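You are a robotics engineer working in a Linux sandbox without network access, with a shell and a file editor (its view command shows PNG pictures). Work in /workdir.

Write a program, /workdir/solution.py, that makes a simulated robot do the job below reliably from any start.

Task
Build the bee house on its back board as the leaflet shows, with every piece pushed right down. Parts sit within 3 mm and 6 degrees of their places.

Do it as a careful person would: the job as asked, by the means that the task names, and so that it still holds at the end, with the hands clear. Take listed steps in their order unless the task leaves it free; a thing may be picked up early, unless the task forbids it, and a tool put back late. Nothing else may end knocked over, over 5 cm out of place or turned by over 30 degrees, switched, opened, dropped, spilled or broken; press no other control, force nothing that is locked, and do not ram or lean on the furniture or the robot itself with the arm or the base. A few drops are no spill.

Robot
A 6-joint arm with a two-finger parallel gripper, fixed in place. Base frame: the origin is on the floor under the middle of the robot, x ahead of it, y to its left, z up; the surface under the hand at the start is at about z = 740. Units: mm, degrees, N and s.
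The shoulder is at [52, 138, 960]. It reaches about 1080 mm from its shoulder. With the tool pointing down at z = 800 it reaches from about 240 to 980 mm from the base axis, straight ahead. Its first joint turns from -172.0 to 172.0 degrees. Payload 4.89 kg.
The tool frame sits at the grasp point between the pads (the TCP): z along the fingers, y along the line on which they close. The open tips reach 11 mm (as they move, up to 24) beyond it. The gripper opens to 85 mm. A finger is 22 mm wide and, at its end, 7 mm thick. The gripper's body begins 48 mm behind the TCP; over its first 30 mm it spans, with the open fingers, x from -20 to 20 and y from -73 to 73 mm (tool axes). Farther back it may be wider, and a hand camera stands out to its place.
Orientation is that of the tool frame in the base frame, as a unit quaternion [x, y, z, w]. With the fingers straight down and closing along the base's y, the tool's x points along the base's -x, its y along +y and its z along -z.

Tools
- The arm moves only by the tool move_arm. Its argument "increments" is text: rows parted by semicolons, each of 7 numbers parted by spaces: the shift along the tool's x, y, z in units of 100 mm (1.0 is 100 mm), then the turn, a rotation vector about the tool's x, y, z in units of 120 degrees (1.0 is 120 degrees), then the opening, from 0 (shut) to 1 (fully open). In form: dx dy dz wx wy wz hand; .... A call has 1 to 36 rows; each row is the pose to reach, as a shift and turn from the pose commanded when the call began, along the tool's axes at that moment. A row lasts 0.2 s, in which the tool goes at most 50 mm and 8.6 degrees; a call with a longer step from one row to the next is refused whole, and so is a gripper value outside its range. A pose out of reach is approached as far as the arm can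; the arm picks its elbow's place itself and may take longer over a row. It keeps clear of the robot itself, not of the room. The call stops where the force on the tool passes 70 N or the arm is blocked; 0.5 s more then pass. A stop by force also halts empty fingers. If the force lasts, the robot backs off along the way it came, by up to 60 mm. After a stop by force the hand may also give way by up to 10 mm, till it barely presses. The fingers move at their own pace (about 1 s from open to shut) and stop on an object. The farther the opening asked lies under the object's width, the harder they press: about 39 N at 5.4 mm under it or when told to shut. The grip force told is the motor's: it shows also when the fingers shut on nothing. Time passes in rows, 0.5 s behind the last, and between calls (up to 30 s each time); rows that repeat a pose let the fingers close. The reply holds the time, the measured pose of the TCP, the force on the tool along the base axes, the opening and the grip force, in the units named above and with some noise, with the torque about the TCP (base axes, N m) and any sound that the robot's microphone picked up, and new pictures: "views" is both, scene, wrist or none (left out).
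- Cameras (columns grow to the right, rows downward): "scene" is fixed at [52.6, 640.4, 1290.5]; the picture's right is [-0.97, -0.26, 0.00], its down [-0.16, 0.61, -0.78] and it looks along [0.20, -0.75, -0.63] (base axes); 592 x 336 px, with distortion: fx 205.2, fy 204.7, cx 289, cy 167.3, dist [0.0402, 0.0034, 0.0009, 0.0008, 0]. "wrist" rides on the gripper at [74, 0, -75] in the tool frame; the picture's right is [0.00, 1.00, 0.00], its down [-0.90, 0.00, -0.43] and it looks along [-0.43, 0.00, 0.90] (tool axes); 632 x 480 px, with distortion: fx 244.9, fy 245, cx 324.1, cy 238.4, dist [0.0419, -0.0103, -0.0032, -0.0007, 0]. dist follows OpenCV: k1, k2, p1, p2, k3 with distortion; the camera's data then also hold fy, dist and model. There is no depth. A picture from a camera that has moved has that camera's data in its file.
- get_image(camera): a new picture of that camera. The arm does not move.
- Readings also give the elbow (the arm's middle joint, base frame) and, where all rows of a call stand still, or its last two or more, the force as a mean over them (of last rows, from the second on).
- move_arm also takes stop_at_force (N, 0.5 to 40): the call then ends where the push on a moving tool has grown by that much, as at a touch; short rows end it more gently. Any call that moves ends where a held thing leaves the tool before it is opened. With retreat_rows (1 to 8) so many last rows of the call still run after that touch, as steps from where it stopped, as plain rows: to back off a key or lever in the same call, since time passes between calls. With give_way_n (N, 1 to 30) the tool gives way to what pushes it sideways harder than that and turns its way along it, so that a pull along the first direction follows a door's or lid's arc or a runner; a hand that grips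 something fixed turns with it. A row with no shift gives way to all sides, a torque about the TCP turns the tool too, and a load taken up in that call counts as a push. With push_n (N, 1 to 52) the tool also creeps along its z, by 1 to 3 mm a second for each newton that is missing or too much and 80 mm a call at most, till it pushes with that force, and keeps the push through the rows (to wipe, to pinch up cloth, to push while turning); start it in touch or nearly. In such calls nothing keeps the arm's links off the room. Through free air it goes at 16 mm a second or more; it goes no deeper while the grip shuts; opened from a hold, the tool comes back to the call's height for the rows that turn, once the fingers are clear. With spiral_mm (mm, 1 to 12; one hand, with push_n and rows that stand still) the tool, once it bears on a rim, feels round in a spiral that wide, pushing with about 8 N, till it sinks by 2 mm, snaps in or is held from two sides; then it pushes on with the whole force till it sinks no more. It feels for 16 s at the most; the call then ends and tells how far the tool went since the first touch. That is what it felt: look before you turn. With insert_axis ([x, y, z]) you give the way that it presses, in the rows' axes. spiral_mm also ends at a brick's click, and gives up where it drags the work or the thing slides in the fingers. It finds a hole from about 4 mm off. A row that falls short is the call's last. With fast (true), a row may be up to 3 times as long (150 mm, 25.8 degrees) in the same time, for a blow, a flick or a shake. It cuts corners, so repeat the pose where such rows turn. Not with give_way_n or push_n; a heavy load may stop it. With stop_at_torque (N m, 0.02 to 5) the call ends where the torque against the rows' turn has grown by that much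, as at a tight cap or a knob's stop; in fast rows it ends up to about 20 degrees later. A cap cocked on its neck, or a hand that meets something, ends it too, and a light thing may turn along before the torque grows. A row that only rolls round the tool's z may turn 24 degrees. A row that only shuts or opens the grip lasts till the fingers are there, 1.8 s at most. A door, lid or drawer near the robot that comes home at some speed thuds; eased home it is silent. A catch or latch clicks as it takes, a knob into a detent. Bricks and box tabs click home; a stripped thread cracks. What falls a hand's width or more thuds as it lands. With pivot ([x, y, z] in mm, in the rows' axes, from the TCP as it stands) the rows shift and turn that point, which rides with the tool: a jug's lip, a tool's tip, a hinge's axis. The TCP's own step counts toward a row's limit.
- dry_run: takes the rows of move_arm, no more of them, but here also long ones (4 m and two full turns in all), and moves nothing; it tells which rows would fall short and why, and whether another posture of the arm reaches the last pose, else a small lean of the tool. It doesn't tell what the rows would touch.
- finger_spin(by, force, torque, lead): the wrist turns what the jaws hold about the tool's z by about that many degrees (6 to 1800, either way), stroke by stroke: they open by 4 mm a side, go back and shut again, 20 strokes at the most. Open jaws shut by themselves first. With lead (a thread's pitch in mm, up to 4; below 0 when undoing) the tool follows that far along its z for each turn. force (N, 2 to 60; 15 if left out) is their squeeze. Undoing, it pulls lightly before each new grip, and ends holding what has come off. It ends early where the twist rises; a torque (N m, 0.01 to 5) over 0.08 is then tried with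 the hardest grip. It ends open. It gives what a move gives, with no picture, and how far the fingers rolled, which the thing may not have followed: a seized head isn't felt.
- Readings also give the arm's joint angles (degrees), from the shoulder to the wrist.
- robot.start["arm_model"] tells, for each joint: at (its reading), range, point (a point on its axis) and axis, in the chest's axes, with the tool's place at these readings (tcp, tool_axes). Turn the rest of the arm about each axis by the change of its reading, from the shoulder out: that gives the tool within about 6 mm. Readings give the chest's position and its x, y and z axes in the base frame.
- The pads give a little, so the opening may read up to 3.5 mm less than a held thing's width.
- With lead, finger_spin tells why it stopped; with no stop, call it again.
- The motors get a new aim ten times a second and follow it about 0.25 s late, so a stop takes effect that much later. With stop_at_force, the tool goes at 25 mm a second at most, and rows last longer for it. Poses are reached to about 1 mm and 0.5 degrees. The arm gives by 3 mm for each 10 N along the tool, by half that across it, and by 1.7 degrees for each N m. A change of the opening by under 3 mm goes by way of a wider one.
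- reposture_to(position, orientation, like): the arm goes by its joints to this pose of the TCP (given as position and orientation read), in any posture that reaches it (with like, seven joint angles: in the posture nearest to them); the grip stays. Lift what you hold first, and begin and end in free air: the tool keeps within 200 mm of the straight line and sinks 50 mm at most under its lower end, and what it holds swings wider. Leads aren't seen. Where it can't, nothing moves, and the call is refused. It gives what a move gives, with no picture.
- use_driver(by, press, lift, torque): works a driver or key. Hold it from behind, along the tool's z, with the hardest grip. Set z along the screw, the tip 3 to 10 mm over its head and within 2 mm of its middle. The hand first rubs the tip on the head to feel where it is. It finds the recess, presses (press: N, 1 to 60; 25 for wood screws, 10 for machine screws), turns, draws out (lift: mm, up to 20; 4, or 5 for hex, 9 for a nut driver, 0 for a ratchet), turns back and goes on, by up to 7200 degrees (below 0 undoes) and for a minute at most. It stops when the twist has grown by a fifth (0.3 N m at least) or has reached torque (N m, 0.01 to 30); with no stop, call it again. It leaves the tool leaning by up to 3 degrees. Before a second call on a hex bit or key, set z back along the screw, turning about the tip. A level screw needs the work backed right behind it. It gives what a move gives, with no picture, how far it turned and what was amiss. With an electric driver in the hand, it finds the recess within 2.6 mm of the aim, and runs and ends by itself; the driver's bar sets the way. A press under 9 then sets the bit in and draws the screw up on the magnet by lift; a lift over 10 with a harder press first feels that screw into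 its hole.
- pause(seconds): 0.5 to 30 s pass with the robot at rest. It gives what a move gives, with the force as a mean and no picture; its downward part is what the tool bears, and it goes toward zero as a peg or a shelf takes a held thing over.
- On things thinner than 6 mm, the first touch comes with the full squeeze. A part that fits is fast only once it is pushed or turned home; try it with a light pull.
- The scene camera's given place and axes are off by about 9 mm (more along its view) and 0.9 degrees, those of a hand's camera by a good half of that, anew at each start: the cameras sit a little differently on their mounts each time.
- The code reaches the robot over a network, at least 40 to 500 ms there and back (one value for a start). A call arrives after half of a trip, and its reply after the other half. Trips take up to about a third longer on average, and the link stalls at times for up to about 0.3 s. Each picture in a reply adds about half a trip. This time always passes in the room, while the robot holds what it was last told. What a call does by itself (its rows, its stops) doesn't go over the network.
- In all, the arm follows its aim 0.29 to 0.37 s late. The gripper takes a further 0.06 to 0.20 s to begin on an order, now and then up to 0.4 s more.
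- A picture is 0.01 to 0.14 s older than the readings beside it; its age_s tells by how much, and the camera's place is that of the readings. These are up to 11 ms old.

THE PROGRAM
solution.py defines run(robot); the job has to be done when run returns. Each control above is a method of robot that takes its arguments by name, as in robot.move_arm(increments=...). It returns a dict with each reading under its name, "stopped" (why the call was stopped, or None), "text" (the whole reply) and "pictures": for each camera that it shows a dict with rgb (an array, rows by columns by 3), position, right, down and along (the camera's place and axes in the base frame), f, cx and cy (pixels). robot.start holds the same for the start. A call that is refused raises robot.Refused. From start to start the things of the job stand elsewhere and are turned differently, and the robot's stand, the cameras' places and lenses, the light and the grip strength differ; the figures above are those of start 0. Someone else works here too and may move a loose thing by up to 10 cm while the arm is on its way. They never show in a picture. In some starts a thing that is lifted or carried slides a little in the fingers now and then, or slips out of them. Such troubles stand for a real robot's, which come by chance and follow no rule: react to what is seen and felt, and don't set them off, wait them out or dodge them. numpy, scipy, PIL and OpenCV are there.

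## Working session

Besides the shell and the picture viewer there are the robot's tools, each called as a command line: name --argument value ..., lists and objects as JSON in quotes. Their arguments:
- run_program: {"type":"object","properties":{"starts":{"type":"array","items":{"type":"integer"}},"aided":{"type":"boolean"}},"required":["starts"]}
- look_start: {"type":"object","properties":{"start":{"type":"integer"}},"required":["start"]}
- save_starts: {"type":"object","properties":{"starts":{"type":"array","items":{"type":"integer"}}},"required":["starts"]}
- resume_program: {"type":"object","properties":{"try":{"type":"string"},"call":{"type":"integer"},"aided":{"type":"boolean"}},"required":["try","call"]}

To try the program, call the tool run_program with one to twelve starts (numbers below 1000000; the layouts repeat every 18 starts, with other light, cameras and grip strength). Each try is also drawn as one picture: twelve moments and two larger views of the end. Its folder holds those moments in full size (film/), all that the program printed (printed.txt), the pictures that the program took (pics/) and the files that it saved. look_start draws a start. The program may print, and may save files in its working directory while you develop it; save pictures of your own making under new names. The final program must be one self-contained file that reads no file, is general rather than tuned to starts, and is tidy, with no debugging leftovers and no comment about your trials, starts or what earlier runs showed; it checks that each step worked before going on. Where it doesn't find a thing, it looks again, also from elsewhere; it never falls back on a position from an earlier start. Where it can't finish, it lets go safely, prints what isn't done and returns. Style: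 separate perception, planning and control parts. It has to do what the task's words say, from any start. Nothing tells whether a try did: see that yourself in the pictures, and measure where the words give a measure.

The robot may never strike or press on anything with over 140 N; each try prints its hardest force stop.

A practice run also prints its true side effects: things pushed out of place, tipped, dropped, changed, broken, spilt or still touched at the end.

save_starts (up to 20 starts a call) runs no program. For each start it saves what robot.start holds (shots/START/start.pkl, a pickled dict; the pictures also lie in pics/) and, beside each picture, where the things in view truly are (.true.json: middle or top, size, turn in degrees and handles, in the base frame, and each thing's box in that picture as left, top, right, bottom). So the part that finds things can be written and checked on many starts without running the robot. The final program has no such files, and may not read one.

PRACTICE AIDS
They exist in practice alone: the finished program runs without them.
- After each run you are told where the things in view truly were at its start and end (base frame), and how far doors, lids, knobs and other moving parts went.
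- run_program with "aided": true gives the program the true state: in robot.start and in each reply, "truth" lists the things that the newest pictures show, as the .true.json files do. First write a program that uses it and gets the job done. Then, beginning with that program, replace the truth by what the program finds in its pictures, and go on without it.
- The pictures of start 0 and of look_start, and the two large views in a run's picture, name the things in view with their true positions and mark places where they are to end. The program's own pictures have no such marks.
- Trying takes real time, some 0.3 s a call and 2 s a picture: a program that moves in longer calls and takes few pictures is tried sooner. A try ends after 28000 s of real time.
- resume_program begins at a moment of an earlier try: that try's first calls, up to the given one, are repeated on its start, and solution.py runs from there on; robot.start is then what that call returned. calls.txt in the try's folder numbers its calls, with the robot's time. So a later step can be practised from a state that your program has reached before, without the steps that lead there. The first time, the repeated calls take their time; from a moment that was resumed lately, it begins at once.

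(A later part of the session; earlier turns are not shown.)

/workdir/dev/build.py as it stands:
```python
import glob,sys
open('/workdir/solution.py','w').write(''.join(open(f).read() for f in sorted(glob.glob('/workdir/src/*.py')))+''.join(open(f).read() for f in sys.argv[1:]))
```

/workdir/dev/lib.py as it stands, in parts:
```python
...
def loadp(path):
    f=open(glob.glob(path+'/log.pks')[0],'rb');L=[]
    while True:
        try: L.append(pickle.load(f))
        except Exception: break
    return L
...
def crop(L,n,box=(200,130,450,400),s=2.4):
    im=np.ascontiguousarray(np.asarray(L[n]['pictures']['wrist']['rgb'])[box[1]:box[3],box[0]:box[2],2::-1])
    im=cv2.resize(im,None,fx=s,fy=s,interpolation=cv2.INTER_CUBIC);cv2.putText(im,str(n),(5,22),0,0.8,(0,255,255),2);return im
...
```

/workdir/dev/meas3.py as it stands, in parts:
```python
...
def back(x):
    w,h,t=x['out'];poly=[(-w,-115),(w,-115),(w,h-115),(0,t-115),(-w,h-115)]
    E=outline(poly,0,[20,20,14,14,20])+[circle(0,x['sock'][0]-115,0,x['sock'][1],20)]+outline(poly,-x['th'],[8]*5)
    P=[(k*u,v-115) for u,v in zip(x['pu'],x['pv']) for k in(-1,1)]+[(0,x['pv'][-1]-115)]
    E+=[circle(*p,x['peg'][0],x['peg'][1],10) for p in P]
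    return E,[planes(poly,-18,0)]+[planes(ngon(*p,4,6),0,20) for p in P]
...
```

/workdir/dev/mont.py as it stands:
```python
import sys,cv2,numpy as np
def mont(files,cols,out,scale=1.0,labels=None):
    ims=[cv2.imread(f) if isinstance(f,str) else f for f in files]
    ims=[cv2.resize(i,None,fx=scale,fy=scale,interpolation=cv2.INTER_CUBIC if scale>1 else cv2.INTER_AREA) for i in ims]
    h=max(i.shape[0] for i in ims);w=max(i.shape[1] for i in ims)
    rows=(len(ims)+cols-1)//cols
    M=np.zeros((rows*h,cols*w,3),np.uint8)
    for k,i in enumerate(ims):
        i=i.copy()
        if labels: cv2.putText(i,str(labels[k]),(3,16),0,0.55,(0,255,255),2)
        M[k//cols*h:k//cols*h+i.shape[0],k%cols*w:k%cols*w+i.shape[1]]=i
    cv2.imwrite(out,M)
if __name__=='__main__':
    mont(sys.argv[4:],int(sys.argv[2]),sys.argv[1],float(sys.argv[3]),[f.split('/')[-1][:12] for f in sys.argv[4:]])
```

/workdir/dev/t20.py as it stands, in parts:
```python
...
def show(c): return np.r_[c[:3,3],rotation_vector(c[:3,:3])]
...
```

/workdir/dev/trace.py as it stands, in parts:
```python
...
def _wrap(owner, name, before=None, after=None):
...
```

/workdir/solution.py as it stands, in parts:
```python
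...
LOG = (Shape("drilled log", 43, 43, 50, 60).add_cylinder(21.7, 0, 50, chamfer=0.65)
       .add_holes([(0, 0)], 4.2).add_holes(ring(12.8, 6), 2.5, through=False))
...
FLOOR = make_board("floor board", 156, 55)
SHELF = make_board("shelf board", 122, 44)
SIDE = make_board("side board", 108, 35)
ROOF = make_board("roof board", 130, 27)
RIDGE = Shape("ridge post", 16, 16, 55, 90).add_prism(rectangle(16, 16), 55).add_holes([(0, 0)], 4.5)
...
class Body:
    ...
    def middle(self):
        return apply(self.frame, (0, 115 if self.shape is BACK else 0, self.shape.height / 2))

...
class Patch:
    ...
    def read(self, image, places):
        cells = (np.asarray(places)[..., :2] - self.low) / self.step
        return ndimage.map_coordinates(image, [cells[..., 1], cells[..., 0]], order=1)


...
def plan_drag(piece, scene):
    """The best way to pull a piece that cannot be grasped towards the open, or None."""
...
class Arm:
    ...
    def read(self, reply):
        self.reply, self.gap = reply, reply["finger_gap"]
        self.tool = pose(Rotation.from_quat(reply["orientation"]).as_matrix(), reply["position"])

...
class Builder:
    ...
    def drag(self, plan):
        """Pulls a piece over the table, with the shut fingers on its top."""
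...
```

```bash
cd /workdir; cut -c1-230 runs/012_start52/trace.txt | grep -v "gap=8[45]" | head -130
```

```text
   # resumed at 142 search
   # house q 0.52 3257.20
   # searched [619.8  375.07 861.  ] missing {} new [('shelf board', array([618.2 , 488.65, 767.7 ]), 0, (0.97))] house [650.36 191.17 749.2 ]
   # ===== shelf
   # plan shelf board [618.2  488.65 767.7 ] hold [ 0.    0.   65.01] lean 0.00 gap 40 to [622.5  188.36 758.2 ] [14.3  26.    2.83] 3.74
7 t=508.6 n=9 {} p=[618.5, 488.1, 874.7] F=[0.3, 0.2, -0.5] gap=40.4 g=0.0  
8 t=512.8 n=14 {'stop_at_force': 6.0} p=[618.9, 488.0, 820.3] F=[0.4, 0.7, -0.1] gap=40.4 g=0.1  
9 t=514.7 n=4 {'stop_at_force': 6.0} p=[618.2, 488.2, 805.0] F=[-0.3, 1.0, -0.8] gap=40.4 g=0.1  
10 t=516.6 n=1 {} p=[618.2, 488.2, 805.0] F=[0.0, -0.4, 0.6] gap=16.1 g=28.2  
   # took moved [ 0.22 -0.19  0.  ] q 0.86 miss [-0.24  0.   -0.21]
11 t=522.6 n=24 {} p=[623.8, 189.2, 897.5] F=[-0.8, 0.2, -0.6] gap=16.1 g=28.7  
   # hold [0.52 0.25 0.2 ] [ 0.16 -0.29  0.06]
   # house q 0.49 750.70
   # place [-0.23  0.58  0.  ] -0.18 carrier q 0.84 137.40
12 t=526.4 n=10 {'stop_at_force': 6.0} p=[623.3, 188.5, 859.5] F=[-0.1, -0.3, -0.9] gap=16.1 g=28.4  
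13 t=528.4 n=4 {'stop_at_force': 6.0} p=[621.7, 188.2, 847.4] F=[0.0, 0.2, -1.0] gap=16.1 g=28.7  
14 t=530.1 n=3 {'stop_at_force': 9.0} p=[621.5, 188.6, 838.0] F=[-1.0, -0.9, -0.2] gap=16.1 g=28.9  
   # lowered 14.80 [-0.47  0.17 14.8 ]
15 t=532.5 n=6 {} p=[621.3, 188.7, 857.6] F=[0.7, 1.1, 0.1] gap=26.4 g=0.1  
   # house q 0.56 666.75
   # after True [0.2  0.   0.06 0.  ] 0.84
16 t=534.8 n=2 {} p=[622.0, 189.5, 867.9] F=[-0.4, -0.3, 0.6] gap=0.2 g=21.1  
17 t=536.2 n=1 {} p=[622.0, 189.6, 867.7] F=[-0.6, 0.4, -0.8] gap=0.2 g=21.1  
18 t=539.2 n=8 {'stop_at_force': 9.0} p=[622.8, 189.3, 836.9] F=[0.2, 0.1, 1.2] gap=0.2 g=20.9 stopped in row 8: the force on the tool changed by as much a 
19 t=541.5 n=6 {} p=[621.9, 189.0, 858.1] F=[0.6, 0.1, -0.2] gap=0.2 g=21.0  
   # pressed shelf -0.60
   # ===== floor
   # plan floor board [664.39 314.84 767.7 ] hold [ 0.    0.   65.01] lean 0.00 gap 40 to [543.64 181.33 758.2 ] [14.3  26.    2.84] 3.74
20 t=548.2 n=14 {} p=[664.1, 314.6, 874.6] F=[0.4, -0.1, 0.1] gap=40.2 g=0.1  
   # house q 0.48 708.50
21 t=552.8 n=14 {'stop_at_force': 6.0} p=[664.3, 314.9, 820.2] F=[-0.6, 0.9, -0.1] gap=40.2 g=0.0  
22 t=554.8 n=4 {'stop_at_force': 6.0} p=[663.7, 314.9, 806.0] F=[-0.2, -0.2, -0.1] gap=40.2 g=0.0  
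23 t=556.6 n=1 {} p=[663.7, 314.9, 806.0] F=[-0.3, -1.2, 0.5] gap=15.9 g=28.7  
   # took moved [-0.15  0.3   0.  ] q 0.90 miss [-0.56  0.    0.79]
   # INJECTED DROP at row 20
24 t=564.4 n=28 {} p=[544.3, 181.0, 899.4] F=[0.7, -0.4, 0.0] gap=0.0 g=20.9  
25 t=566.4 n=1 {} p=[544.3, 181.0, 899.4] F=[-0.4, 0.5, 0.3] gap=9.8 g=0.1  
26 t=568.5 n=5 {} p=[544.1, 180.8, 968.9] F=[0.0, -0.1, 0.0] gap=9.8 g=0.1  
   # SETBACK the floor board slipped out [581.32 222.4  860.7 ]
   # house q 0.39 5457.35
   # house q 0.38 5456.85
   # house q 0.21 5197.95
   # house q 0.23 5496.05
   # house q 0.17 5173.80
   # house q 0.18 4526.25
   # searched [581.32 222.4  860.7 ] missing {} new [('floor board', array([564.33, 203.63, 840.88]), 0, (0.88))] house [650.56 191.69 749.2 ]
   # ===== floor
   # plan floor board [564.33 203.63 840.88] hold [-0.   -0.   65.01] lean 0.38 gap 40 to [544.07 181.3  758.2 ] [14.3  26.    2.84] 4.11
33 t=618.3 n=11 {} p=[564.6, 204.6, 948.0] F=[0.5, 0.7, 0.6] gap=39.9 g=0.1  
   # house q 0.53 666.30
34 t=622.9 n=14 {'stop_at_force': 6.0} p=[564.4, 203.8, 893.7] F=[-0.3, -0.3, -0.2] gap=39.9 g=0.1  
35 t=624.8 n=4 {'stop_at_force': 6.0} p=[564.5, 203.9, 878.6] F=[0.4, -0.1, 0.7] gap=39.9 g=0.1  
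36 t=627.1 n=1 {} p=[564.4, 203.9, 878.5] F=[0.8, -0.4, 0.6] gap=16.0 g=28.9  
   # took moved [-0.2  -0.14  0.  ] q 0.91 miss [-0.28  0.    0.11]
37 t=629.7 n=7 {} p=[544.0, 181.0, 898.4] F=[0.5, 0.7, -0.5] gap=16.0 g=28.2  
   # hold [0.15 0.47 0.52] [0.16 0.29 0.14]
   # house q 0.49 778.80
   # place [0.06 0.08 0.  ] -0.10 carrier q 0.81 79.30
38 t=633.5 n=10 {'stop_at_force': 6.0} p=[543.6, 181.1, 860.2] F=[0.1, -0.3, -0.8] gap=16.0 g=28.8  
39 t=635.4 n=4 {'stop_at_force': 6.0} p=[544.0, 181.9, 849.1] F=[-0.7, -0.8, -0.8] gap=16.0 g=28.8  
40 t=637.0 n=3 {'stop_at_force': 9.0} p=[542.9, 181.9, 837.6] F=[-0.9, 0.0, -0.8] gap=16.0 g=29.0  
   # lowered 13.76 [-0.6   0.13 13.76]
41 t=639.5 n=6 {} p=[542.9, 181.9, 856.6] F=[0.4, 0.4, -0.4] gap=26.4 g=0.0  
   # house q 0.41 729.50
   # after False [0. 0. 0. 0.] 0.91
   # house q 0.46 5601.60
   # inspect bamboo tube 1 True [ 0.31 -0.29  0.    0.11] 0.92
   # inspect bamboo tube 2 True [ 0.44 -0.14  0.    0.1 ] 0.92
   # inspect bamboo tube 3 True [ 0.62 -0.15  0.    0.09] 0.93
   # not shown bamboo tube [595.69 186.87 788.6 ] 0.23 224.20
   # inspect bamboo tube 4 False [0. 0. 0. 0.] 0.23
   # SETBACK the bamboo tube 4 is not in its place [650.53 191.74 749.2 ]
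   # house q 0.49 4253.55
   # searched [650.53 191.74 749.2 ] missing {} new [('bamboo tube', array([457.1 ,  12.67, 764.6 ]), 0, (0.91))] house [650.45 191.72 749.2 ]
   # ===== bamboo tube 4
   # plan bamboo tube [457.1   12.67 764.6 ] hold [ 0.   0.  58.8] lean 0.00 gap 41.60 to [595.61 186.81 764.2 ] [14.3  27.6   2.39] 3.29
54 t=693.5 n=10 {} p=[456.5, 12.2, 868.3] F=[0.2, -0.6, -0.1] gap=42.0 g=0.0  
55 t=697.7 n=14 {'stop_at_force': 6.0} p=[457.0, 12.5, 815.1] F=[-0.8, -0.2, -0.4] gap=42.0 g=0.0  
56 t=699.7 n=4 {'stop_at_force': 6.0} p=[456.7, 12.7, 798.7] F=[-0.6, -0.1, 0.1] gap=42.0 g=0.1  
57 t=701.7 n=1 {} p=[456.9, 12.6, 799.1] F=[-0.7, -0.3, -0.1] gap=17.5 g=29.2  
   # took moved [-0.08 -0.07  0.  ] q 0.88 miss [-0.12  0.    0.11]
   # INJECTED DROP at row 7
58 t=706.6 n=15 {} p=[574.9, 161.9, 890.7] F=[0.4, -0.8, 1.0] gap=0.1 g=20.9  heard: thud
59 t=709.0 n=1 {} p=[574.8, 161.6, 890.5] F=[0.3, -0.3, 0.0] gap=10.1 g=0.0  
60 t=711.1 n=5 {} p=[574.9, 161.4, 961.2] F=[-0.1, 0.7, 0.4] gap=10.1 g=0.1  
   # SETBACK the bamboo tube slipped out [496.71  62.38 857.6 ]
   # house q 0.60 3931.45
   # searched [496.71  62.38 857.6 ] missing {} new [('bamboo tube', array([455.81,  12.79, 764.6 ]), 0, (0.91))] house [650.55 191.85 749.2 ]
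   # ===== bamboo tube 4
   # plan bamboo tube [455.81  12.79 764.6 ] hold [ 0.   0.  58.8] lean 0.00 gap 41.60 to [595.71 186.94 764.2 ] [14.3  27.6   2.39] 3.29
67 t=735.5 n=7 {} p=[456.1, 14.0, 870.0] F=[-0.5, 0.3, -0.1] gap=41.6 g=0.1  
68 t=739.7 n=14 {'stop_at_force': 6.0} p=[455.4, 13.8, 816.1] F=[-0.4, -0.6, -0.8] gap=41.6 g=0.0  
69 t=741.5 n=4 {'stop_at_force': 6.0} p=[455.0, 13.3, 798.6] F=[0.1, -0.3, -0.1] gap=41.6 g=0.1  
70 t=744.2 n=1 {} p=[454.9, 13.4, 798.5] F=[-0.1, -0.5, 0.6] gap=18.0 g=29.0  
   # took moved [-0.58  0.19  0.  ] q 0.94 miss [-0.35  0.   -0.49]
71 t=749.9 n=19 {} p=[594.5, 186.6, 891.6] F=[1.0, -0.5, 0.0] gap=18.0 g=28.8  
   # hold [-0.54 -0.41 -0.28] [0.34 0.25 0.  ]
   # house q 0.61 612.55
   # place [-0.05 -0.14  0.  ] -0.04 carrier q 0.48 196.00
72 t=753.6 n=9 {'stop_at_force': 6.0} p=[594.6, 187.5, 861.4] F=[-1.3, -0.4, 5.8] gap=18.0 g=28.6  
73 t=755.0 n=4 {'stop_at_force': 6.0} p=[594.6, 186.8, 861.0] F=[-0.6, -0.4, 0.2] gap=18.0 g=28.7 stopped in row 3: the force on the tool changed by as much a 
   # SETBACK something is in the way in the house [650.51 191.67 749.2 ]
74 t=758.8 n=13 {} p=[760.0, 268.8, 947.6] F=[0.0, -0.5, 0.2] gap=18.0 g=28.7  
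75 t=761.5 n=7 {} p=[647.8, 309.9, 948.1] F=[-0.6, 0.6, -0.1] gap=18.0 g=28.8  
76 t=764.2 n=7 {} p=[555.5, 232.7, 949.3] F=[-0.4, 0.2, -0.9] gap=18.0 g=29.3  
77 t=766.9 n=7 {} p=[576.2, 113.9, 948.8] F=[0.4, 1.4, 0.3] gap=18.0 g=28.8  
78 t=769.6 n=7 {} p=[688.7, 73.3, 948.7] F=[0.5, -0.8, 0.2] gap=18.0 g=28.9  
79 t=772.4 n=7 {} p=[780.8, 151.4, 947.6] F=[-0.4, -0.8, 0.4] gap=18.0 g=28.5  
   # house q 0.50 4093.45
   # searched [650.51 191.67 749.2 ] missing {} new [] house [650.38 191.75 749.2 ]
   # ===== bamboo tube 4
80 t=778.6 n=11 {} p=[593.8, 186.9, 890.9] F=[0.8, -0.3, -0.4] gap=18.0 g=28.9  
   # hold [ 0.3   0.23 -2.45] [-0.15  1.3  -0.  ]
   # house q 0.62 611.75
   # place [0.03 0.08 0.  ] -0.02 carrier q 0.50 195.00
81 t=782.4 n=9 {'stop_at_force': 6.0} p=[593.5, 186.5, 858.7] F=[-0.1, -0.3, 1.0] gap=18.0 g=28.4 stopped in row 9: the force on the tool changed by as much a 
   # SETBACK something is in the way in the house [650.42 191.82 749.2 ]
82 t=786.1 n=13 {} p=[758.0, 191.3, 948.9] F=[0.3, 0.4, -0.7] gap=18.0 g=28.8  
83 t=788.6 n=6 {} p=[713.0, 269.7, 948.2] F=[0.2, 0.5, -0.9] gap=18.0 g=28.6  
84 t=791.2 n=6 {} p=[623.3, 269.8, 948.3] F=[-0.3, -0.9, 0.1] gap=18.0 g=28.8  
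85 t=793.7 n=6 {} p=[577.3, 191.9, 948.5] F=[-0.1, -0.1, 0.5] gap=18.0 g=28.8  
86 t=796.1 n=6 {} p=[622.5, 113.9, 947.9] F=[-0.7, -0.3, 0.6] gap=17.8 g=28.7  
87 t=798.6 n=6 {} p=[712.3, 113.4, 948.7] F=[0.1, -0.7, -0.5] gap=17.8 g=29.1  
   # house q 0.49 4374.90
   # searched [650.42 191.82 749.2 ] missing {} new [] house [650.46 191.79 749.2 ]
   # ===== bamboo tube 4
   # set down [550.   25.  740.2]
88 t=806.3 n=10 {} p=[547.9, 25.8, 887.5] F=[-0.7, 0.1, 0.9] gap=17.8 g=29.0  
   # hold [-0.05  0.22 -0.15] [-0.14 -0.02 -0.  ]
89 t=812.3 n=26 {'stop_at_force': 4} p=[548.6, 25.7, 795.3] F=[0.1, 0.4, 2.0] gap=17.8 g=28.5 stopped in row 24: the force on the tool changed by as much  
```

View /workdir/runs/012_start52/film.png

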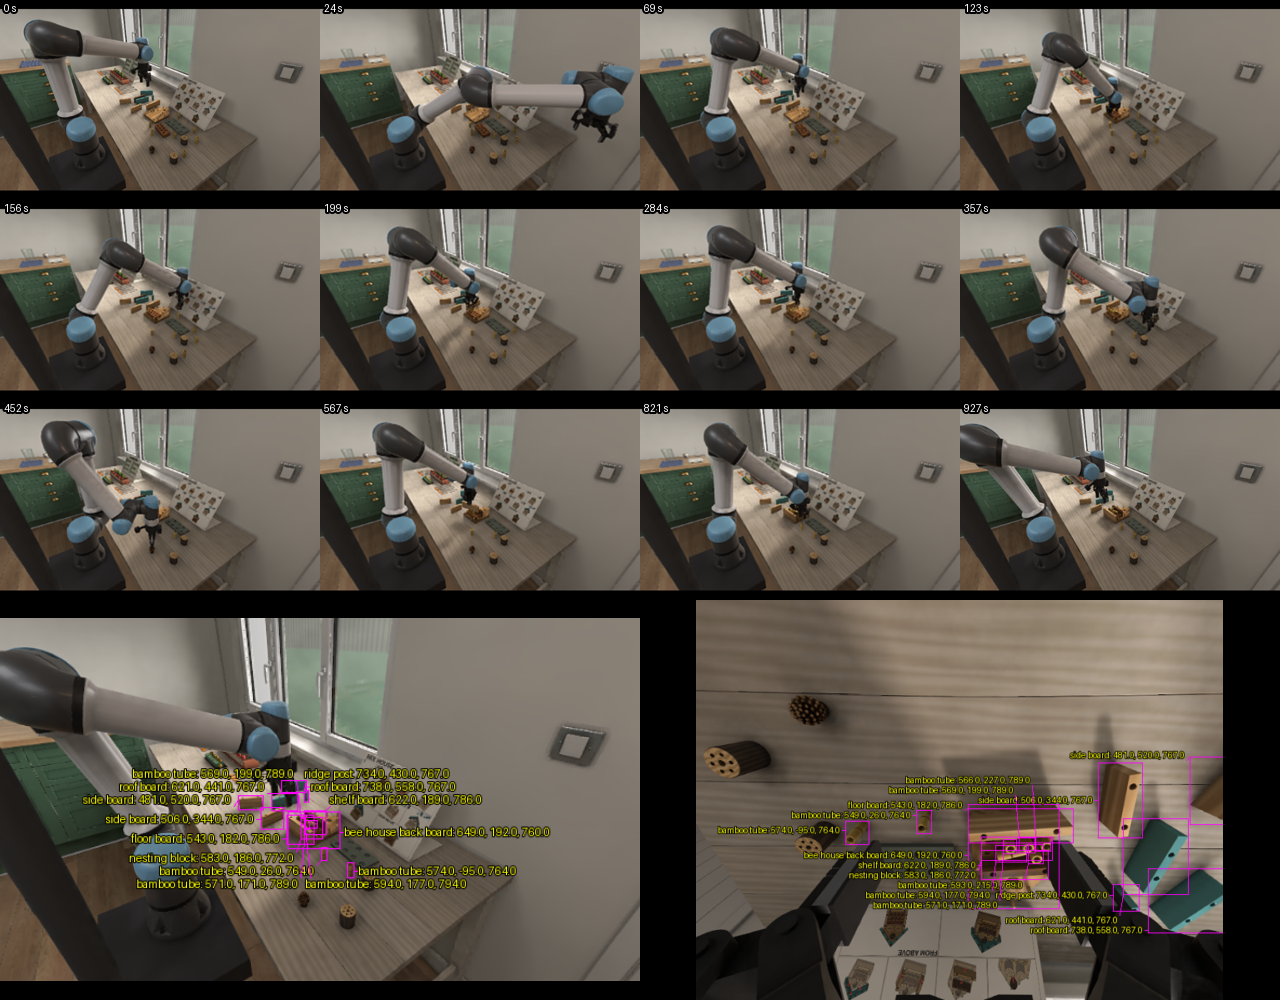

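```bash
cd /workdir && cat > dev/_dragtest.py <<'EOF'


def _drag_test(b, r, s):
    rng = np.random.default_rng(int(abs(s.scene.back.middle).sum() * 1000))
    c = [x for x in s.scene.loose if x.shape in (SHELF, FLOOR, SIDE, ROOF, LOG, RIDGE) and np.linalg.norm(x.middle[:2]) < 900]
    p = plan_drag(c[rng.integers(len(c))], s.scene)
    if p: s.drag(p)
_wrap(Builder, 'survey', None, _drag_test)
EOF
python3 dev/build.py dev/trace.py dev/drop.py dev/_dragtest.py && python3 -c "exec(open('solution.py').read())"
```

```text
(no output)
```

run_program --starts '[62,63,64,65,66,67,68,69]' --aided true

```text
start 62: the program ran to its end; ended at 1076 s after 312 calls; force stops 0; side effects: none; picture: runs/013_start62/film.png
truly, at the start (base frame, mm): bee house back board middle [796.0, 278.0, 760.0], turned -89.0 degrees; floor board middle [657.0, 392.0, 767.0], turned 3.0 degrees; side board middle [800.0, 456.0, 767.0], turned -20.0 degrees; roof board middle [632.0, 498.0, 767.0], turned -13.0 degrees; shelf board middle [949.0, 458.0, 767.0], turned -2.0 degrees; side board middle [831.0, 550.0, 767.0], turned 29.0 degrees; roof board middle [800.0, 652.0, 767.0], turned -27.0 degrees; ridge post middle [995.0, 341.0, 767.0], turned 3.0 degrees; nesting block middle [694.0, 43.0, 754.0], turned -91.0 degrees; bamboo tube middle [773.0, 120.0, 768.0], turned -64.0 degrees; bamboo tube middle [734.0, -216.0, 764.0], turned -110.0 degrees; bamboo tube middle [723.0, -70.0, 764.0], turned -86.0 degrees; bamboo tube middle [828.0, -176.0, 764.0], turned 79.0 degrees; bamboo tube middle [852.0, -82.0, 764.0], turned 80.0 degrees; bamboo tube middle [602.0, -197.0, 764.0], turned 52.0 degrees; bamboo tube middle [639.0, 280.0, 764.0], turned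 55.0 degrees
truly, at the end (base frame, mm): bee house back board middle [797.0, 277.0, 760.0], turned -89.0 degrees; floor board middle [657.0, 392.0, 767.0], turned 3.0 degrees; side board middle [800.0, 456.0, 767.0], turned -20.0 degrees; roof board middle [571.0, 466.0, 767.0], turned -14.0 degrees; shelf board middle [949.0, 458.0, 767.0], turned -2.0 degrees; side board middle [831.0, 550.0, 767.0], turned 29.0 degrees; roof board middle [800.0, 652.0, 767.0], turned -27.0 degrees; ridge post middle [995.0, 341.0, 767.0], turned 3.0 degrees; nesting block middle [730.0, 277.0, 772.0], turned -89.0 degrees; bamboo tube middle [742.0, 277.0, 789.0], turned -131.0 degrees; bamboo tube middle [742.0, 305.0, 789.0], turned -107.0 degrees; bamboo tube middle [744.0, 249.0, 789.0], turned -143.0 degrees; bamboo tube middle [718.0, 263.0, 789.0], turned 126.0 degrees; bamboo tube middle [718.0, 291.0, 789.0], turned 133.0 degrees; bamboo tube middle [719.0, 234.0, 789.0], turned 143.0 degrees; bamboo tube middle [717.0, 319.0, 789.0], turned 72.0 degrees
nesting block: the nesting block slipped out
bamboo tube 3: the bamboo tube slipped out
bamboo tube 5: the bamboo tube slipped out
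bamboo tube 5: the bamboo tube slipped out
bamboo tube 5: the bamboo tube slipped out
right log: the drilled log slipped out
right log: the drilled log is not where it was
right log: the drilled log is not where it was
right log: the drilled log is not where it was
Not done: right log, pine cone, shelf, floor, left side, right side, ridge post, left roof, right roof.
calls 312

start 63: the program ran to its end; ended at 1892 s after 474 calls; force stops 0; side effects: none; picture: runs/013_start63/film.png
truly, at the start (base frame, mm): bee house back board middle [736.0, 265.0, 760.0], turned -99.0 degrees; floor board middle [706.0, 399.0, 767.0], turned 2.0 degrees; side board middle [705.0, 433.0, 767.0], turned 0.0 degrees; roof board middle [698.0, 477.0, 767.0], turned 8.0 degrees; shelf board middle [625.0, 530.0, 767.0], turned -2.0 degrees; side board middle [858.0, 538.0, 767.0], turned 177.0 degrees; roof board middle [679.0, 670.0, 767.0], turned 10.0 degrees; ridge post middle [660.0, 577.0, 767.0], turned -20.0 degrees; nesting block middle [599.0, 1.0, 754.0], turned 18.0 degrees; bamboo tube middle [857.0, 45.0, 764.0], turned 74.0 degrees; bamboo tube middle [483.0, 279.0, 764.0], turned 159.0 degrees; bamboo tube middle [841.0, 7.0, 764.0], turned 122.0 degrees; bamboo tube middle [844.0, 132.0, 764.0], turned 137.0 degrees; bamboo tube middle [565.0, 79.0, 764.0], turned -129.0 degrees; bamboo tube middle [716.0, -113.0, 764.0], turned 166.0 degrees; bamboo tube middle [574.0, 271.0, 764.0], turned -35.0 degrees
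truly, at the end (base frame, mm): bee house back board middle [594.0, 8.0, 760.0], turned -143.0 degrees; floor board middle [529.0, 93.0, 785.0], turned 37.0 degrees; side board middle [622.0, 85.0, 785.0], turned -53.0 degrees; roof board middle [666.0, -2.0, 785.0], turned -97.0 degrees; shelf board middle [577.0, 30.0, 785.0], turned 38.0 degrees; side board middle [511.0, 0.0, 786.0], turned 127.0 degrees; roof board middle [584.0, -65.0, 786.0], turned -8.0 degrees; nesting block middle [553.0, 61.0, 772.0], turned -143.0 degrees; bamboo tube middle [557.0, 80.0, 788.0], turned 92.0 degrees; bamboo tube middle [579.0, 96.0, 788.0], turned 142.0 degrees; bamboo tube middle [583.0, 69.0, 788.0], turned 56.0 degrees; bamboo tube middle [511.0, 46.0, 789.0], turned 19.0 degrees; bamboo tube middle [534.0, 63.0, 788.0], turned -89.0 degrees; bamboo tube middle [539.0, 34.0, 789.0], turned 55.0 degrees; bamboo tube middle [561.0, 52.0, 788.0], turned -155.0 degrees; drilled log middle [573.0, -16.0, 783.0], turned -30.0 degrees
bamboo tube 1: the bamboo tube slipped out
bamboo tube 1: the house is not where it was
bamboo tube 5: the bamboo tube slipped out
pine cone: the pine cone slipped out
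pine cone: the pine cone slipped out
pine cone: the fingers missed the pine cone
pine cone: the fingers missed the pine cone
pine cone: the pine cone slipped out
right roof: something is in the way on the table
right roof: something is in the way on the table
right roof: the house is not where it was
Not done: right log.
calls 474

start 64: the program ran to its end; ended at 1246 s after 346 calls; force stops 0; side effects: none; picture: runs/013_start64/film.png
truly, at the start (base frame, mm): bee house back board middle [615.0, 233.0, 760.0], turned -90.0 degrees; floor board middle [654.0, 343.0, 767.0], turned 5.0 degrees; side board middle [615.0, 390.0, 767.0], turned 3.0 degrees; roof board middle [721.0, 436.0, 767.0], turned 4.0 degrees; shelf board middle [491.0, 535.0, 767.0], turned 128.0 degrees; side board middle [710.0, 500.0, 767.0], turned 158.0 degrees; roof board middle [706.0, 621.0, 767.0], turned -14.0 degrees; ridge post middle [864.0, 455.0, 767.0], turned -17.0 degrees; nesting block middle [430.0, 83.0, 754.0], turned -72.0 degrees; bamboo tube middle [532.0, 5.0, 764.0], turned -83.0 degrees; bamboo tube middle [612.0, -111.0, 764.0], turned -176.0 degrees; bamboo tube middle [815.0, -172.0, 764.0], turned 48.0 degrees; bamboo tube middle [505.0, -230.0, 764.0], turned 167.0 degrees; bamboo tube middle [598.0, -8.0, 764.0], turned 139.0 degrees; bamboo tube middle [744.0, -139.0, 764.0], turned -5.0 degrees; bamboo tube middle [534.0, -156.0, 764.0], turned -103.0 degrees
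truly, at the end (base frame, mm): bee house back board middle [616.0, 233.0, 760.0], turned -90.0 degrees; floor board middle [654.0, 343.0, 767.0], turned 5.0 degrees; side board middle [615.0, 390.0, 767.0], turned 3.0 degrees; roof board middle [721.0, 436.0, 767.0], turned 4.0 degrees; shelf board middle [476.0, 470.0, 767.0], turned 127.0 degrees; side board middle [710.0, 500.0, 767.0], turned 158.0 degrees; roof board middle [706.0, 621.0, 767.0], turned -14.0 degrees; ridge post middle [864.0, 455.0, 767.0], turned -17.0 degrees; nesting block middle [548.0, 233.0, 772.0], turned -90.0 degrees; bamboo tube middle [560.0, 205.0, 789.0], turned -146.0 degrees; bamboo tube middle [561.0, 233.0, 789.0], turned 122.0 degrees; bamboo tube middle [536.0, 275.0, 789.0], turned 67.0 degrees; bamboo tube middle [561.0, 262.0, 789.0], turned 178.0 degrees; bamboo tube middle [536.0, 247.0, 789.0], turned -162.0 degrees; bamboo tube middle [536.0, 219.0, 789.0], turned 55.0 degrees; bamboo tube middle [536.0, 191.0, 789.0], turned -17.0 degrees
nesting block: the nesting block slipped out
nesting block: the nesting block slipped out
nesting block: the nesting block slipped out
bamboo tube 6: the bamboo tube slipped out
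right log: the drilled log slipped out
right log: the drilled log is not where it was
right log: the drilled log is not where it was
Not done: right log, pine cone, shelf, floor, left side, right side, ridge post, left roof, right roof.
calls 346

start 65: the program ran to its end; ended at 961 s after 299 calls; force stops 0; side effects: none; picture: runs/013_start65/film.png
truly, at the start (base frame, mm): bee house back board middle [659.0, 240.0, 760.0], turned -84.0 degrees; floor board middle [631.0, 377.0, 767.0], turned 6.0 degrees; side board middle [660.0, 431.0, 767.0], turned -1.0 degrees; roof board middle [551.0, 518.0, 767.0], turned 80.0 degrees; shelf board middle [726.0, 486.0, 767.0], turned 11.0 degrees; side board middle [673.0, 552.0, 767.0], turned 25.0 degrees; roof board middle [667.0, 665.0, 767.0], turned 126.0 degrees; ridge post middle [465.0, 264.0, 767.0], turned 93.0 degrees; nesting block middle [501.0, 32.0, 754.0], turned -3.0 degrees; bamboo tube middle [736.0, -136.0, 764.0], turned -96.0 degrees; bamboo tube middle [602.0, -45.0, 764.0], turned 167.0 degrees; bamboo tube middle [573.0, 94.0, 764.0], turned -109.0 degrees; bamboo tube middle [571.0, -104.0, 764.0], turned -68.0 degrees; bamboo tube middle [748.0, -195.0, 764.0], turned 151.0 degrees; bamboo tube middle [814.0, 287.0, 764.0], turned 9.0 degrees; bamboo tube middle [555.0, -184.0, 764.0], turned -153.0 degrees
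truly, at the end (base frame, mm): bee house back board middle [660.0, 242.0, 760.0], turned -83.0 degrees; floor board middle [553.0, 229.0, 785.0], turned -83.0 degrees; side board middle [607.0, 307.0, 785.0], turned 7.0 degrees; roof board middle [717.0, 197.0, 786.0], turned 52.0 degrees; shelf board middle [632.0, 239.0, 785.0], turned -83.0 degrees; side board middle [624.0, 168.0, 786.0], turned 7.0 degrees; roof board middle [704.0, 300.0, 785.0], turned 141.0 degrees; ridge post middle [762.0, 255.0, 785.0], turned -38.0 degrees; nesting block middle [593.0, 234.0, 772.0], turned -83.0 degrees; bamboo tube middle [608.0, 208.0, 789.0], turned -147.0 degrees; bamboo tube middle [602.0, 264.0, 788.0], turned -174.0 degrees; bamboo tube middle [583.0, 219.0, 788.0], turned -43.0 degrees; bamboo tube middle [605.0, 235.0, 788.0], turned -118.0 degrees; bamboo tube middle [576.0, 275.0, 788.0], turned -173.0 degrees; bamboo tube middle [586.0, 191.0, 789.0], turned -160.0 degrees; bamboo tube middle [579.0, 247.0, 788.0], turned -75.0 degrees
bamboo tube 7: the bamboo tube slipped out
shelf: the shelf board slipped out
shelf: the shelf board slipped out
ridge post: the ridge post slipped out
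right roof: the roof board slipped out
The bee house is built.
calls 299

start 66: the program ran to its end; ended at 901 s after 212 calls; force stops 0; side effects: none; picture: runs/013_start66/film.png
truly, at the start (base frame, mm): bee house back board middle [680.0, 300.0, 760.0], turned -90.0 degrees; floor board middle [601.0, 420.0, 767.0], turned -166.0 degrees; side board middle [672.0, 476.0, 767.0], turned 6.0 degrees; roof board middle [633.0, 527.0, 767.0], turned 4.0 degrees; shelf board middle [671.0, 588.0, 767.0], turned -6.0 degrees; side board middle [655.0, 627.0, 767.0], turned 0.0 degrees; roof board middle [630.0, 667.0, 767.0], turned 4.0 degrees; ridge post middle [643.0, 709.0, 767.0], turned -118.0 degrees; nesting block middle [432.0, 130.0, 754.0], turned -44.0 degrees; bamboo tube middle [603.0, -24.0, 764.0], turned 156.0 degrees; bamboo tube middle [609.0, 76.0, 764.0], turned -95.0 degrees; bamboo tube middle [480.0, 333.0, 764.0], turned -56.0 degrees; bamboo tube middle [589.0, 141.0, 764.0], turned -84.0 degrees; bamboo tube middle [788.0, 134.0, 764.0], turned 124.0 degrees; bamboo tube middle [624.0, -92.0, 764.0], turned 152.0 degrees; bamboo tube middle [786.0, 187.0, 764.0], turned -5.0 degrees
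truly, at the end (base frame, mm): bee house back board middle [681.0, 301.0, 760.0], turned -90.0 degrees; floor board middle [601.0, 420.0, 767.0], turned -166.0 degrees; side board middle [672.0, 476.0, 767.0], turned 6.0 degrees; roof board middle [633.0, 527.0, 767.0], turned 4.0 degrees; shelf board middle [633.0, 578.0, 767.0], turned -6.0 degrees; side board middle [655.0, 627.0, 767.0], turned 0.0 degrees; roof board middle [630.0, 667.0, 767.0], turned 4.0 degrees; ridge post middle [643.0, 709.0, 767.0], turned -118.0 degrees; nesting block middle [613.0, 301.0, 772.0], turned -90.0 degrees; bamboo tube middle [626.0, 274.0, 789.0], turned 93.0 degrees; bamboo tube middle [601.0, 288.0, 789.0], turned -43.0 degrees; bamboo tube middle [626.0, 302.0, 789.0], turned -114.0 degrees; bamboo tube middle [601.0, 315.0, 789.0], turned -27.0 degrees; bamboo tube middle [601.0, 344.0, 789.0], turned 134.0 degrees; bamboo tube middle [600.0, 260.0, 789.0], turned -168.0 degrees; bamboo tube middle [626.0, 330.0, 789.0], turned 6.0 degrees
bamboo tube 6: the bamboo tube slipped out
right log: the drilled log slipped out
pine cone: the pine cone slipped out
pine cone: the pine cone is not where it was
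pine cone: the pine cone is not where it was
pine cone: the pine cone is not where it was
pine cone: the pine cone is not where it was
pine cone: the pine cone is not where it was
pine cone: the fingers missed the pine cone
Not done: pine cone, shelf, floor, left side, right side, ridge post, left roof, right roof.
calls 212

start 67: the program ran to its end; ended at 1541 s after 379 calls; force stops 0; side effects: none; picture: runs/013_start67/film.png
truly, at the start (base frame, mm): bee house back board middle [795.0, 292.0, 760.0], turned -90.0 degrees; floor board middle [654.0, 402.0, 767.0], turned 179.0 degrees; side board middle [631.0, 473.0, 767.0], turned 4.0 degrees; roof board middle [740.0, 531.0, 767.0], turned -3.0 degrees; shelf board middle [586.0, 522.0, 767.0], turned -3.0 degrees; side board middle [700.0, 602.0, 767.0], turned -14.0 degrees; roof board middle [785.0, 670.0, 767.0], turned 170.0 degrees; ridge post middle [801.0, 454.0, 767.0], turned -148.0 degrees; nesting block middle [699.0, 111.0, 754.0], turned -93.0 degrees; bamboo tube middle [575.0, 226.0, 764.0], turned -122.0 degrees; bamboo tube middle [888.0, 161.0, 764.0], turned 24.0 degrees; bamboo tube middle [518.0, 226.0, 764.0], turned -14.0 degrees; bamboo tube middle [731.0, -3.0, 764.0], turned -161.0 degrees; bamboo tube middle [618.0, -89.0, 764.0], turned -93.0 degrees; bamboo tube middle [640.0, 306.0, 764.0], turned -110.0 degrees; bamboo tube middle [919.0, 32.0, 764.0], turned -20.0 degrees
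truly, at the end (base frame, mm): bee house back board middle [794.0, 294.0, 760.0], turned -89.0 degrees; floor board middle [654.0, 402.0, 767.0], turned 179.0 degrees; side board middle [631.0, 473.0, 767.0], turned 4.0 degrees; roof board middle [740.0, 531.0, 767.0], turned -3.0 degrees; shelf board middle [586.0, 522.0, 767.0], turned -3.0 degrees; side board middle [700.0, 602.0, 767.0], turned -14.0 degrees; roof board middle [785.0, 670.0, 767.0], turned 170.0 degrees; ridge post middle [801.0, 454.0, 767.0], turned -148.0 degrees; nesting block middle [727.0, 292.0, 772.0], turned -89.0 degrees; bamboo tube middle [716.0, 279.0, 789.0], turned -55.0 degrees; bamboo tube middle [714.0, 335.0, 789.0], turned 38.0 degrees; bamboo tube middle [740.0, 321.0, 789.0], turned 0.0 degrees; bamboo tube middle [715.0, 307.0, 789.0], turned -97.0 degrees; bamboo tube middle [740.0, 265.0, 789.0], turned -157.0 degrees; bamboo tube middle [740.0, 293.0, 789.0], turned -163.0 degrees; bamboo tube middle [717.0, 250.0, 789.0], turned 39.0 degrees
nesting block: the nesting block slipped out
bamboo tube 7: the bamboo tube slipped out
left log: something is in the way in the house
left log: something is in the way in the house
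left log: something is in the way in the house
left log: something is in the way in the house
left log: the drilled log slipped out
Not done: right log, pine cone, shelf, floor, left side, right side, ridge post, left roof, right roof.
calls 379

start 68: the program ran to its end; ended at 876 s after 221 calls; force stops 0; side effects: none; picture: runs/013_start68/film.png
truly, at the start (base frame, mm): bee house back board middle [697.0, 252.0, 760.0], turned -83.0 degrees; floor board middle [709.0, 374.0, 767.0], turned 6.0 degrees; side board middle [674.0, 428.0, 767.0], turned 13.0 degrees; roof board middle [696.0, 509.0, 767.0], turned -4.0 degrees; shelf board middle [827.0, 517.0, 767.0], turned -122.0 degrees; side board middle [705.0, 569.0, 767.0], turned 27.0 degrees; roof board middle [783.0, 669.0, 767.0], turned 0.0 degrees; ridge post middle [917.0, 504.0, 767.0], turned -105.0 degrees; nesting block middle [643.0, 78.0, 754.0], turned -109.0 degrees; bamboo tube middle [699.0, -192.0, 764.0], turned -112.0 degrees; bamboo tube middle [535.0, 150.0, 764.0], turned 9.0 degrees; bamboo tube middle [533.0, -72.0, 764.0], turned 50.0 degrees; bamboo tube middle [488.0, 152.0, 764.0], turned 156.0 degrees; bamboo tube middle [840.0, 406.0, 764.0], turned -111.0 degrees; bamboo tube middle [602.0, -38.0, 764.0], turned 73.0 degrees; bamboo tube middle [670.0, -244.0, 764.0], turned 91.0 degrees
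truly, at the end (base frame, mm): bee house back board middle [696.0, 229.0, 760.0], turned -87.0 degrees; floor board middle [709.0, 374.0, 767.0], turned 6.0 degrees; side board middle [636.0, 417.0, 767.0], turned 13.0 degrees; roof board middle [696.0, 509.0, 767.0], turned -4.0 degrees; shelf board middle [827.0, 517.0, 767.0], turned -122.0 degrees; side board middle [705.0, 569.0, 767.0], turned 27.0 degrees; roof board middle [783.0, 669.0, 767.0], turned 0.0 degrees; ridge post middle [917.0, 504.0, 767.0], turned -105.0 degrees; nesting block middle [628.0, 225.0, 772.0], turned -87.0 degrees; bamboo tube middle [615.0, 239.0, 789.0], turned -51.0 degrees; bamboo tube middle [641.0, 199.0, 789.0], turned -92.0 degrees; bamboo tube middle [613.0, 267.0, 789.0], turned 61.0 degrees; bamboo tube middle [617.0, 183.0, 789.0], turned -108.0 degrees; bamboo tube middle [640.0, 226.0, 789.0], turned -165.0 degrees; bamboo tube middle [639.0, 254.0, 789.0], turned 74.0 degrees; bamboo tube middle [616.0, 210.0, 789.0], turned 156.0 degrees
bamboo tube 2: the bamboo tube slipped out
bamboo tube 2: the bamboo tube slipped out
left log: the drilled log slipped out
left log: something is in the way in the house
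left log: something is in the way in the house
left log: something is in the way in the house
left log: something is in the way in the house
left log: the house is not where it was
left log: the house is not where it was
Not done: left log, right log, pine cone, shelf, floor, left side, right side, ridge post, left roof, right roof.
calls 221

start 69: the program ran to its end; ended at 1363 s after 314 calls; force stops 0; side effects: none; picture: runs/013_start69/film.png
truly, at the start (base frame, mm): bee house back board middle [644.0, 318.0, 760.0], turned -89.0 degrees; floor board middle [624.0, 442.0, 767.0], turned 7.0 degrees; side board middle [583.0, 493.0, 767.0], turned 6.0 degrees; roof board middle [760.0, 547.0, 767.0], turned -163.0 degrees; shelf board middle [506.0, 552.0, 767.0], turned 20.0 degrees; side board middle [626.0, 632.0, 767.0], turned -33.0 degrees; roof board middle [488.0, 676.0, 767.0], turned 11.0 degrees; ridge post middle [714.0, 602.0, 767.0], turned 22.0 degrees; nesting block middle [440.0, 84.0, 754.0], turned -179.0 degrees; bamboo tube middle [445.0, 343.0, 764.0], turned 89.0 degrees; bamboo tube middle [758.0, 184.0, 764.0], turned -130.0 degrees; bamboo tube middle [481.0, -145.0, 764.0], turned -58.0 degrees; bamboo tube middle [468.0, -28.0, 764.0], turned 84.0 degrees; bamboo tube middle [512.0, -186.0, 764.0], turned 37.0 degrees; bamboo tube middle [542.0, 170.0, 764.0], turned -119.0 degrees; bamboo tube middle [421.0, -32.0, 764.0], turned 31.0 degrees
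truly, at the end (base frame, mm): bee house back board middle [644.0, 318.0, 760.0], turned -89.0 degrees; floor board middle [624.0, 442.0, 767.0], turned 7.0 degrees; side board middle [583.0, 493.0, 767.0], turned 6.0 degrees; roof board middle [760.0, 547.0, 767.0], turned -163.0 degrees; shelf board middle [506.0, 552.0, 767.0], turned 20.0 degrees; side board middle [626.0, 632.0, 767.0], turned -33.0 degrees; roof board middle [488.0, 676.0, 767.0], turned 11.0 degrees; ridge post middle [714.0, 602.0, 767.0], turned 22.0 degrees; nesting block middle [577.0, 316.0, 772.0], turned -89.0 degrees; bamboo tube middle [588.0, 345.0, 789.0], turned 100.0 degrees; bamboo tube middle [591.0, 288.0, 789.0], turned 174.0 degrees; bamboo tube middle [589.0, 317.0, 789.0], turned -114.0 degrees; bamboo tube middle [564.0, 330.0, 789.0], turned 148.0 degrees; bamboo tube middle [565.0, 274.0, 789.0], turned 97.0 degrees; bamboo tube middle [564.0, 301.0, 789.0], turned -63.0 degrees; bamboo tube middle [564.0, 358.0, 789.0], turned 38.0 degrees
left log: the drilled log slipped out
Not done: right log, pine cone, shelf, floor, left side, right side, ridge post, left roof, right roof.
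calls 314
```

```bash
cd /workdir; cat > dev/tv.sh <<'EOF'
#!/bin/bash
# tv.sh RUN FROMCALL TOCALL : notes and stops only
awk -v a=$2 -v b=$3 '/^[0-9]/{n=$1; if(n>=a&&n<=b&&($0~/stopped|push_n|heard/)) print substr($0,1,150); next} n>=a&&n<=b{ if($0!~/# (hold|place|took|house q 0\.[56]|inspect .* True)/) print n substr($0,4,210)}' /workdir/runs/$1*/trace.txt
EOF
chmod +x dev/tv.sh; for s in 62 64 67 69; do echo "== $s"; grep -n -E "INJECTED|left the tool" runs/013_start$s/trace.txt | cut -c1-60 | tail -3; done; dev/tv.sh 013_start62 175 312 | head -60
```

```text
== 62
193:   # INJECTED DROP at row 11
212:   # INJECTED DROP at row 19
298:   # INJECTED DROP at row 9
== 64
81:   # INJECTED DROP at row 4
199:   # INJECTED DROP at row 5
266:   # INJECTED DROP at row 8
== 67
43:   # INJECTED DROP at row 15
178:   # INJECTED DROP at row 8
273:173 t=570.8 n=7 {} p=[745.4, 216.2, 949.4] F=[-0.1, -1.1
== 69
171:   # INJECTED DROP at row 16
179 t=547.4 n=8 {'stop_at_force': 9.0} p=[718.7, 234.6, 812.0] F=[-0.4, 1.0, 0.7] gap=17.6 g=41.5 stopped in row 8: the force on the tool changed by a
179# lowered 0.46 [ 0.21 -0.97  0.46]
180# after True [0.8 0.  0.  0. ] 0.70
180# ===== left log
180# plan drilled log [604.25 117.54 765.29] hold [ 0.    0.   48.71] lean 0.00 gap 67 to [803.37 308.12 758.29] [ 0.   53.    0.02] 0.05
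188 t=573.0 n=8 {'stop_at_force': 9.0} p=[803.8, 307.3, 810.9] F=[-1.0, -0.5, 1.5] gap=40.6 g=40.8 stopped in row 8: the force on the tool changed by 
188# lowered 1.19 [ 0.67 -0.05  1.19]
189# after True [0.23 0.   0.17 0.  ] 0.99
189# ===== right log
189# plan drilled log [ 626.96 -103.89  765.29] hold [ 0.    0.   48.71] lean 0.00 gap 67 to [803.46 247.25 758.29] [ 0.   53.    0.08] 0.08
193# INJECTED DROP at row 9
196# SETBACK the drilled log slipped out [682.21   4.12 858.29]
202# searched [682.21   4.12 858.29] missing {'drilled log': 1} new [] house [797.54 278.15 749.29]
202# ===== right log
234# searched None missing {'drilled log': 1} new [] house [797.13 277.65 749.29]
234# ===== right log
240# searched [797.13 277.65 749.29] missing {'drilled log': 1} new [] house [797.23 277.56 749.29]
240# ===== right log
246# searched [682.21   4.12 858.29] missing {'drilled log': 1} new [] house [797.44 278.22 749.29]
246# ===== right log
278# searched None missing {'drilled log': 1} new [] house [797.2  277.57 749.29]
278# ===== right log
284# searched [797.2  277.57 749.29] missing {'drilled log': 1} new [] house [797.23 277.59 749.29]
284# ===== right log
290# searched [682.21   4.12 858.29] missing {} new [('drilled log', array([ 600.84, -170.82,  761.69]), 90, (0.83))] house [797.47 278.07 749.29]
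290# ===== right log
290# plan drilled log [ 600.84 -170.82  761.69] hold [-15.81   5.75  33.81] lean 40.00 gap 67 to [ 650.   -100.    740.29] [ 0.   53.    0.21] 2.64
291# not shown drilled log [ 600.84 -170.82  761.69] 0.43 121.20
291# SETBACK the drilled log is not where it was [ 600.84 -170.82  761.69]
297# searched [ 600.84 -170.82  761.69] missing {} new [] house [797.49 278.47 749.29]
297# ===== right log
297# plan drilled log [ 601.01 -170.19  761.69] hold [-15.81   5.75  33.81] lean 40.00 gap 67 to [ 650.   -100.    740.29] [ 0.   53.    0.21] 2.64
298# not shown drilled log [ 601.01 -170.19  761.69] 0.44 121.20
298# SETBACK the drilled log is not where it was [ 601.01 -170.19  761.69]
304# searched [ 601.01 -170.19  761.69] missing {} new [] house [797.59 278.19 749.29]
304# ===== right log
304# plan drilled log [ 600.94 -170.29  761.69] hold [-15.81   5.75  33.81] lean 40.00 gap 67 to [ 650.   -100.    740.29] [ 0.   53.    0.21] 2.64
305# not shown drilled log [ 600.94 -170.29  761.69] 0.48 121.20
305# SETBACK the drilled log is not where it was [ 600.94 -170.29  761.69]
311# searched [ 600.94 -170.29  761.69] missing {} new [] house [797.77 278.64 749.29]
```

```bash
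cd /workdir && cat > dev/show.py <<'EOF'
# show.py RUN out n1 n2 ... [box]: montage of wrist pictures
exec(open('/workdir/dev/lib.py').read())
L=loadp('runs/'+sys.argv[1]);ims=[]
for n in map(int,sys.argv[2:]):
    if 'wrist' in L[n].get('pictures',{}): ims.append(crop(L,n,(0,0,632,480),1.0))
mont(ims,3,'dev/a.png')
EOF
python3 dev/show.py 013_start62 197 200 202 285 289 291; dev/tv.sh 013_start64 170 346 | grep -v "=====" | head -40
```

```text
170# INJECTED DROP at row 8
171 t=508.3 n=16 {} p=[604.6, 141.9, 883.3] F=[0.1, 0.0, -1.1] gap=0.0 g=22.3  heard: thud
173# SETBACK the drilled log slipped out [569.05  21.51 858.69]
179# searched [569.05  21.51 858.69] missing {'drilled log': 1} new [] house [616.02 233.39 749.69]
211# searched None missing {'drilled log': 1} new [] house [616.13 233.02 749.69]
217# searched [616.13 233.02 749.69] missing {'drilled log': 1} new [] house [616.07 233.1  749.69]
223# searched [569.05  21.51 858.69] missing {'drilled log': 1} new [] house [616.05 233.31 749.69]
255# searched None missing {} new [('drilled log', array([ 309.96, -620.01,  762.09]), 90, (0.71))] house [616.04 233.14 749.69]
255# plan drilled log [ 309.96 -620.01  762.09] hold [-13.94   8.05  42.19] lean 45.00 gap 67 to [ 525.   -200.    740.69] [ 0.   53.    0.18] 2.79
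256# not shown drilled log [ 309.96 -620.01  762.09] 0.51 33.60
256# SETBACK the drilled log is not where it was [ 309.96 -620.01  762.09]
262# house q 0.00 0
262# not shown drilled log [ 309.96 -620.01  762.09] 0.11 157.20
262# searched [ 309.96 -620.01  762.09] missing {'drilled log': 1} new [] house [616.04 233.14 749.69]
294# searched None missing {} new [('drilled log', array([ 360.63, -599.66,  762.09]), 90, (0.67))] house [616.04 233.05 749.69]
294# plan drilled log [ 360.63 -599.66  762.09] hold [-16.9    0.    33.81] lean 40.00 gap 67 to [ 525.   -200.    740.69] [ 0.   53.    0.21] 2.35
295# not shown drilled log [ 360.63 -599.66  762.09] 0.11 121.20
295# SETBACK the drilled log is not where it was [ 360.63 -599.66  762.09]
301# house q 0.00 0
301# not shown drilled log [ 360.63 -599.66  762.09] 0.15 235.00
301# searched [ 360.63 -599.66  762.09] missing {'drilled log': 1} new [] house [616.04 233.05 749.69]
333# searched None missing {'drilled log': 1} new [] house [616.06 233.22 749.69]
339# searched [616.06 233.22 749.69] missing {'drilled log': 1} new [] house [615.97 233.05 749.69]
345# house q 0.00 0
345# searched [ 360.63 -599.66  762.09] missing {'drilled log': 1} new [] house [615.97 233.05 749.69]
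```

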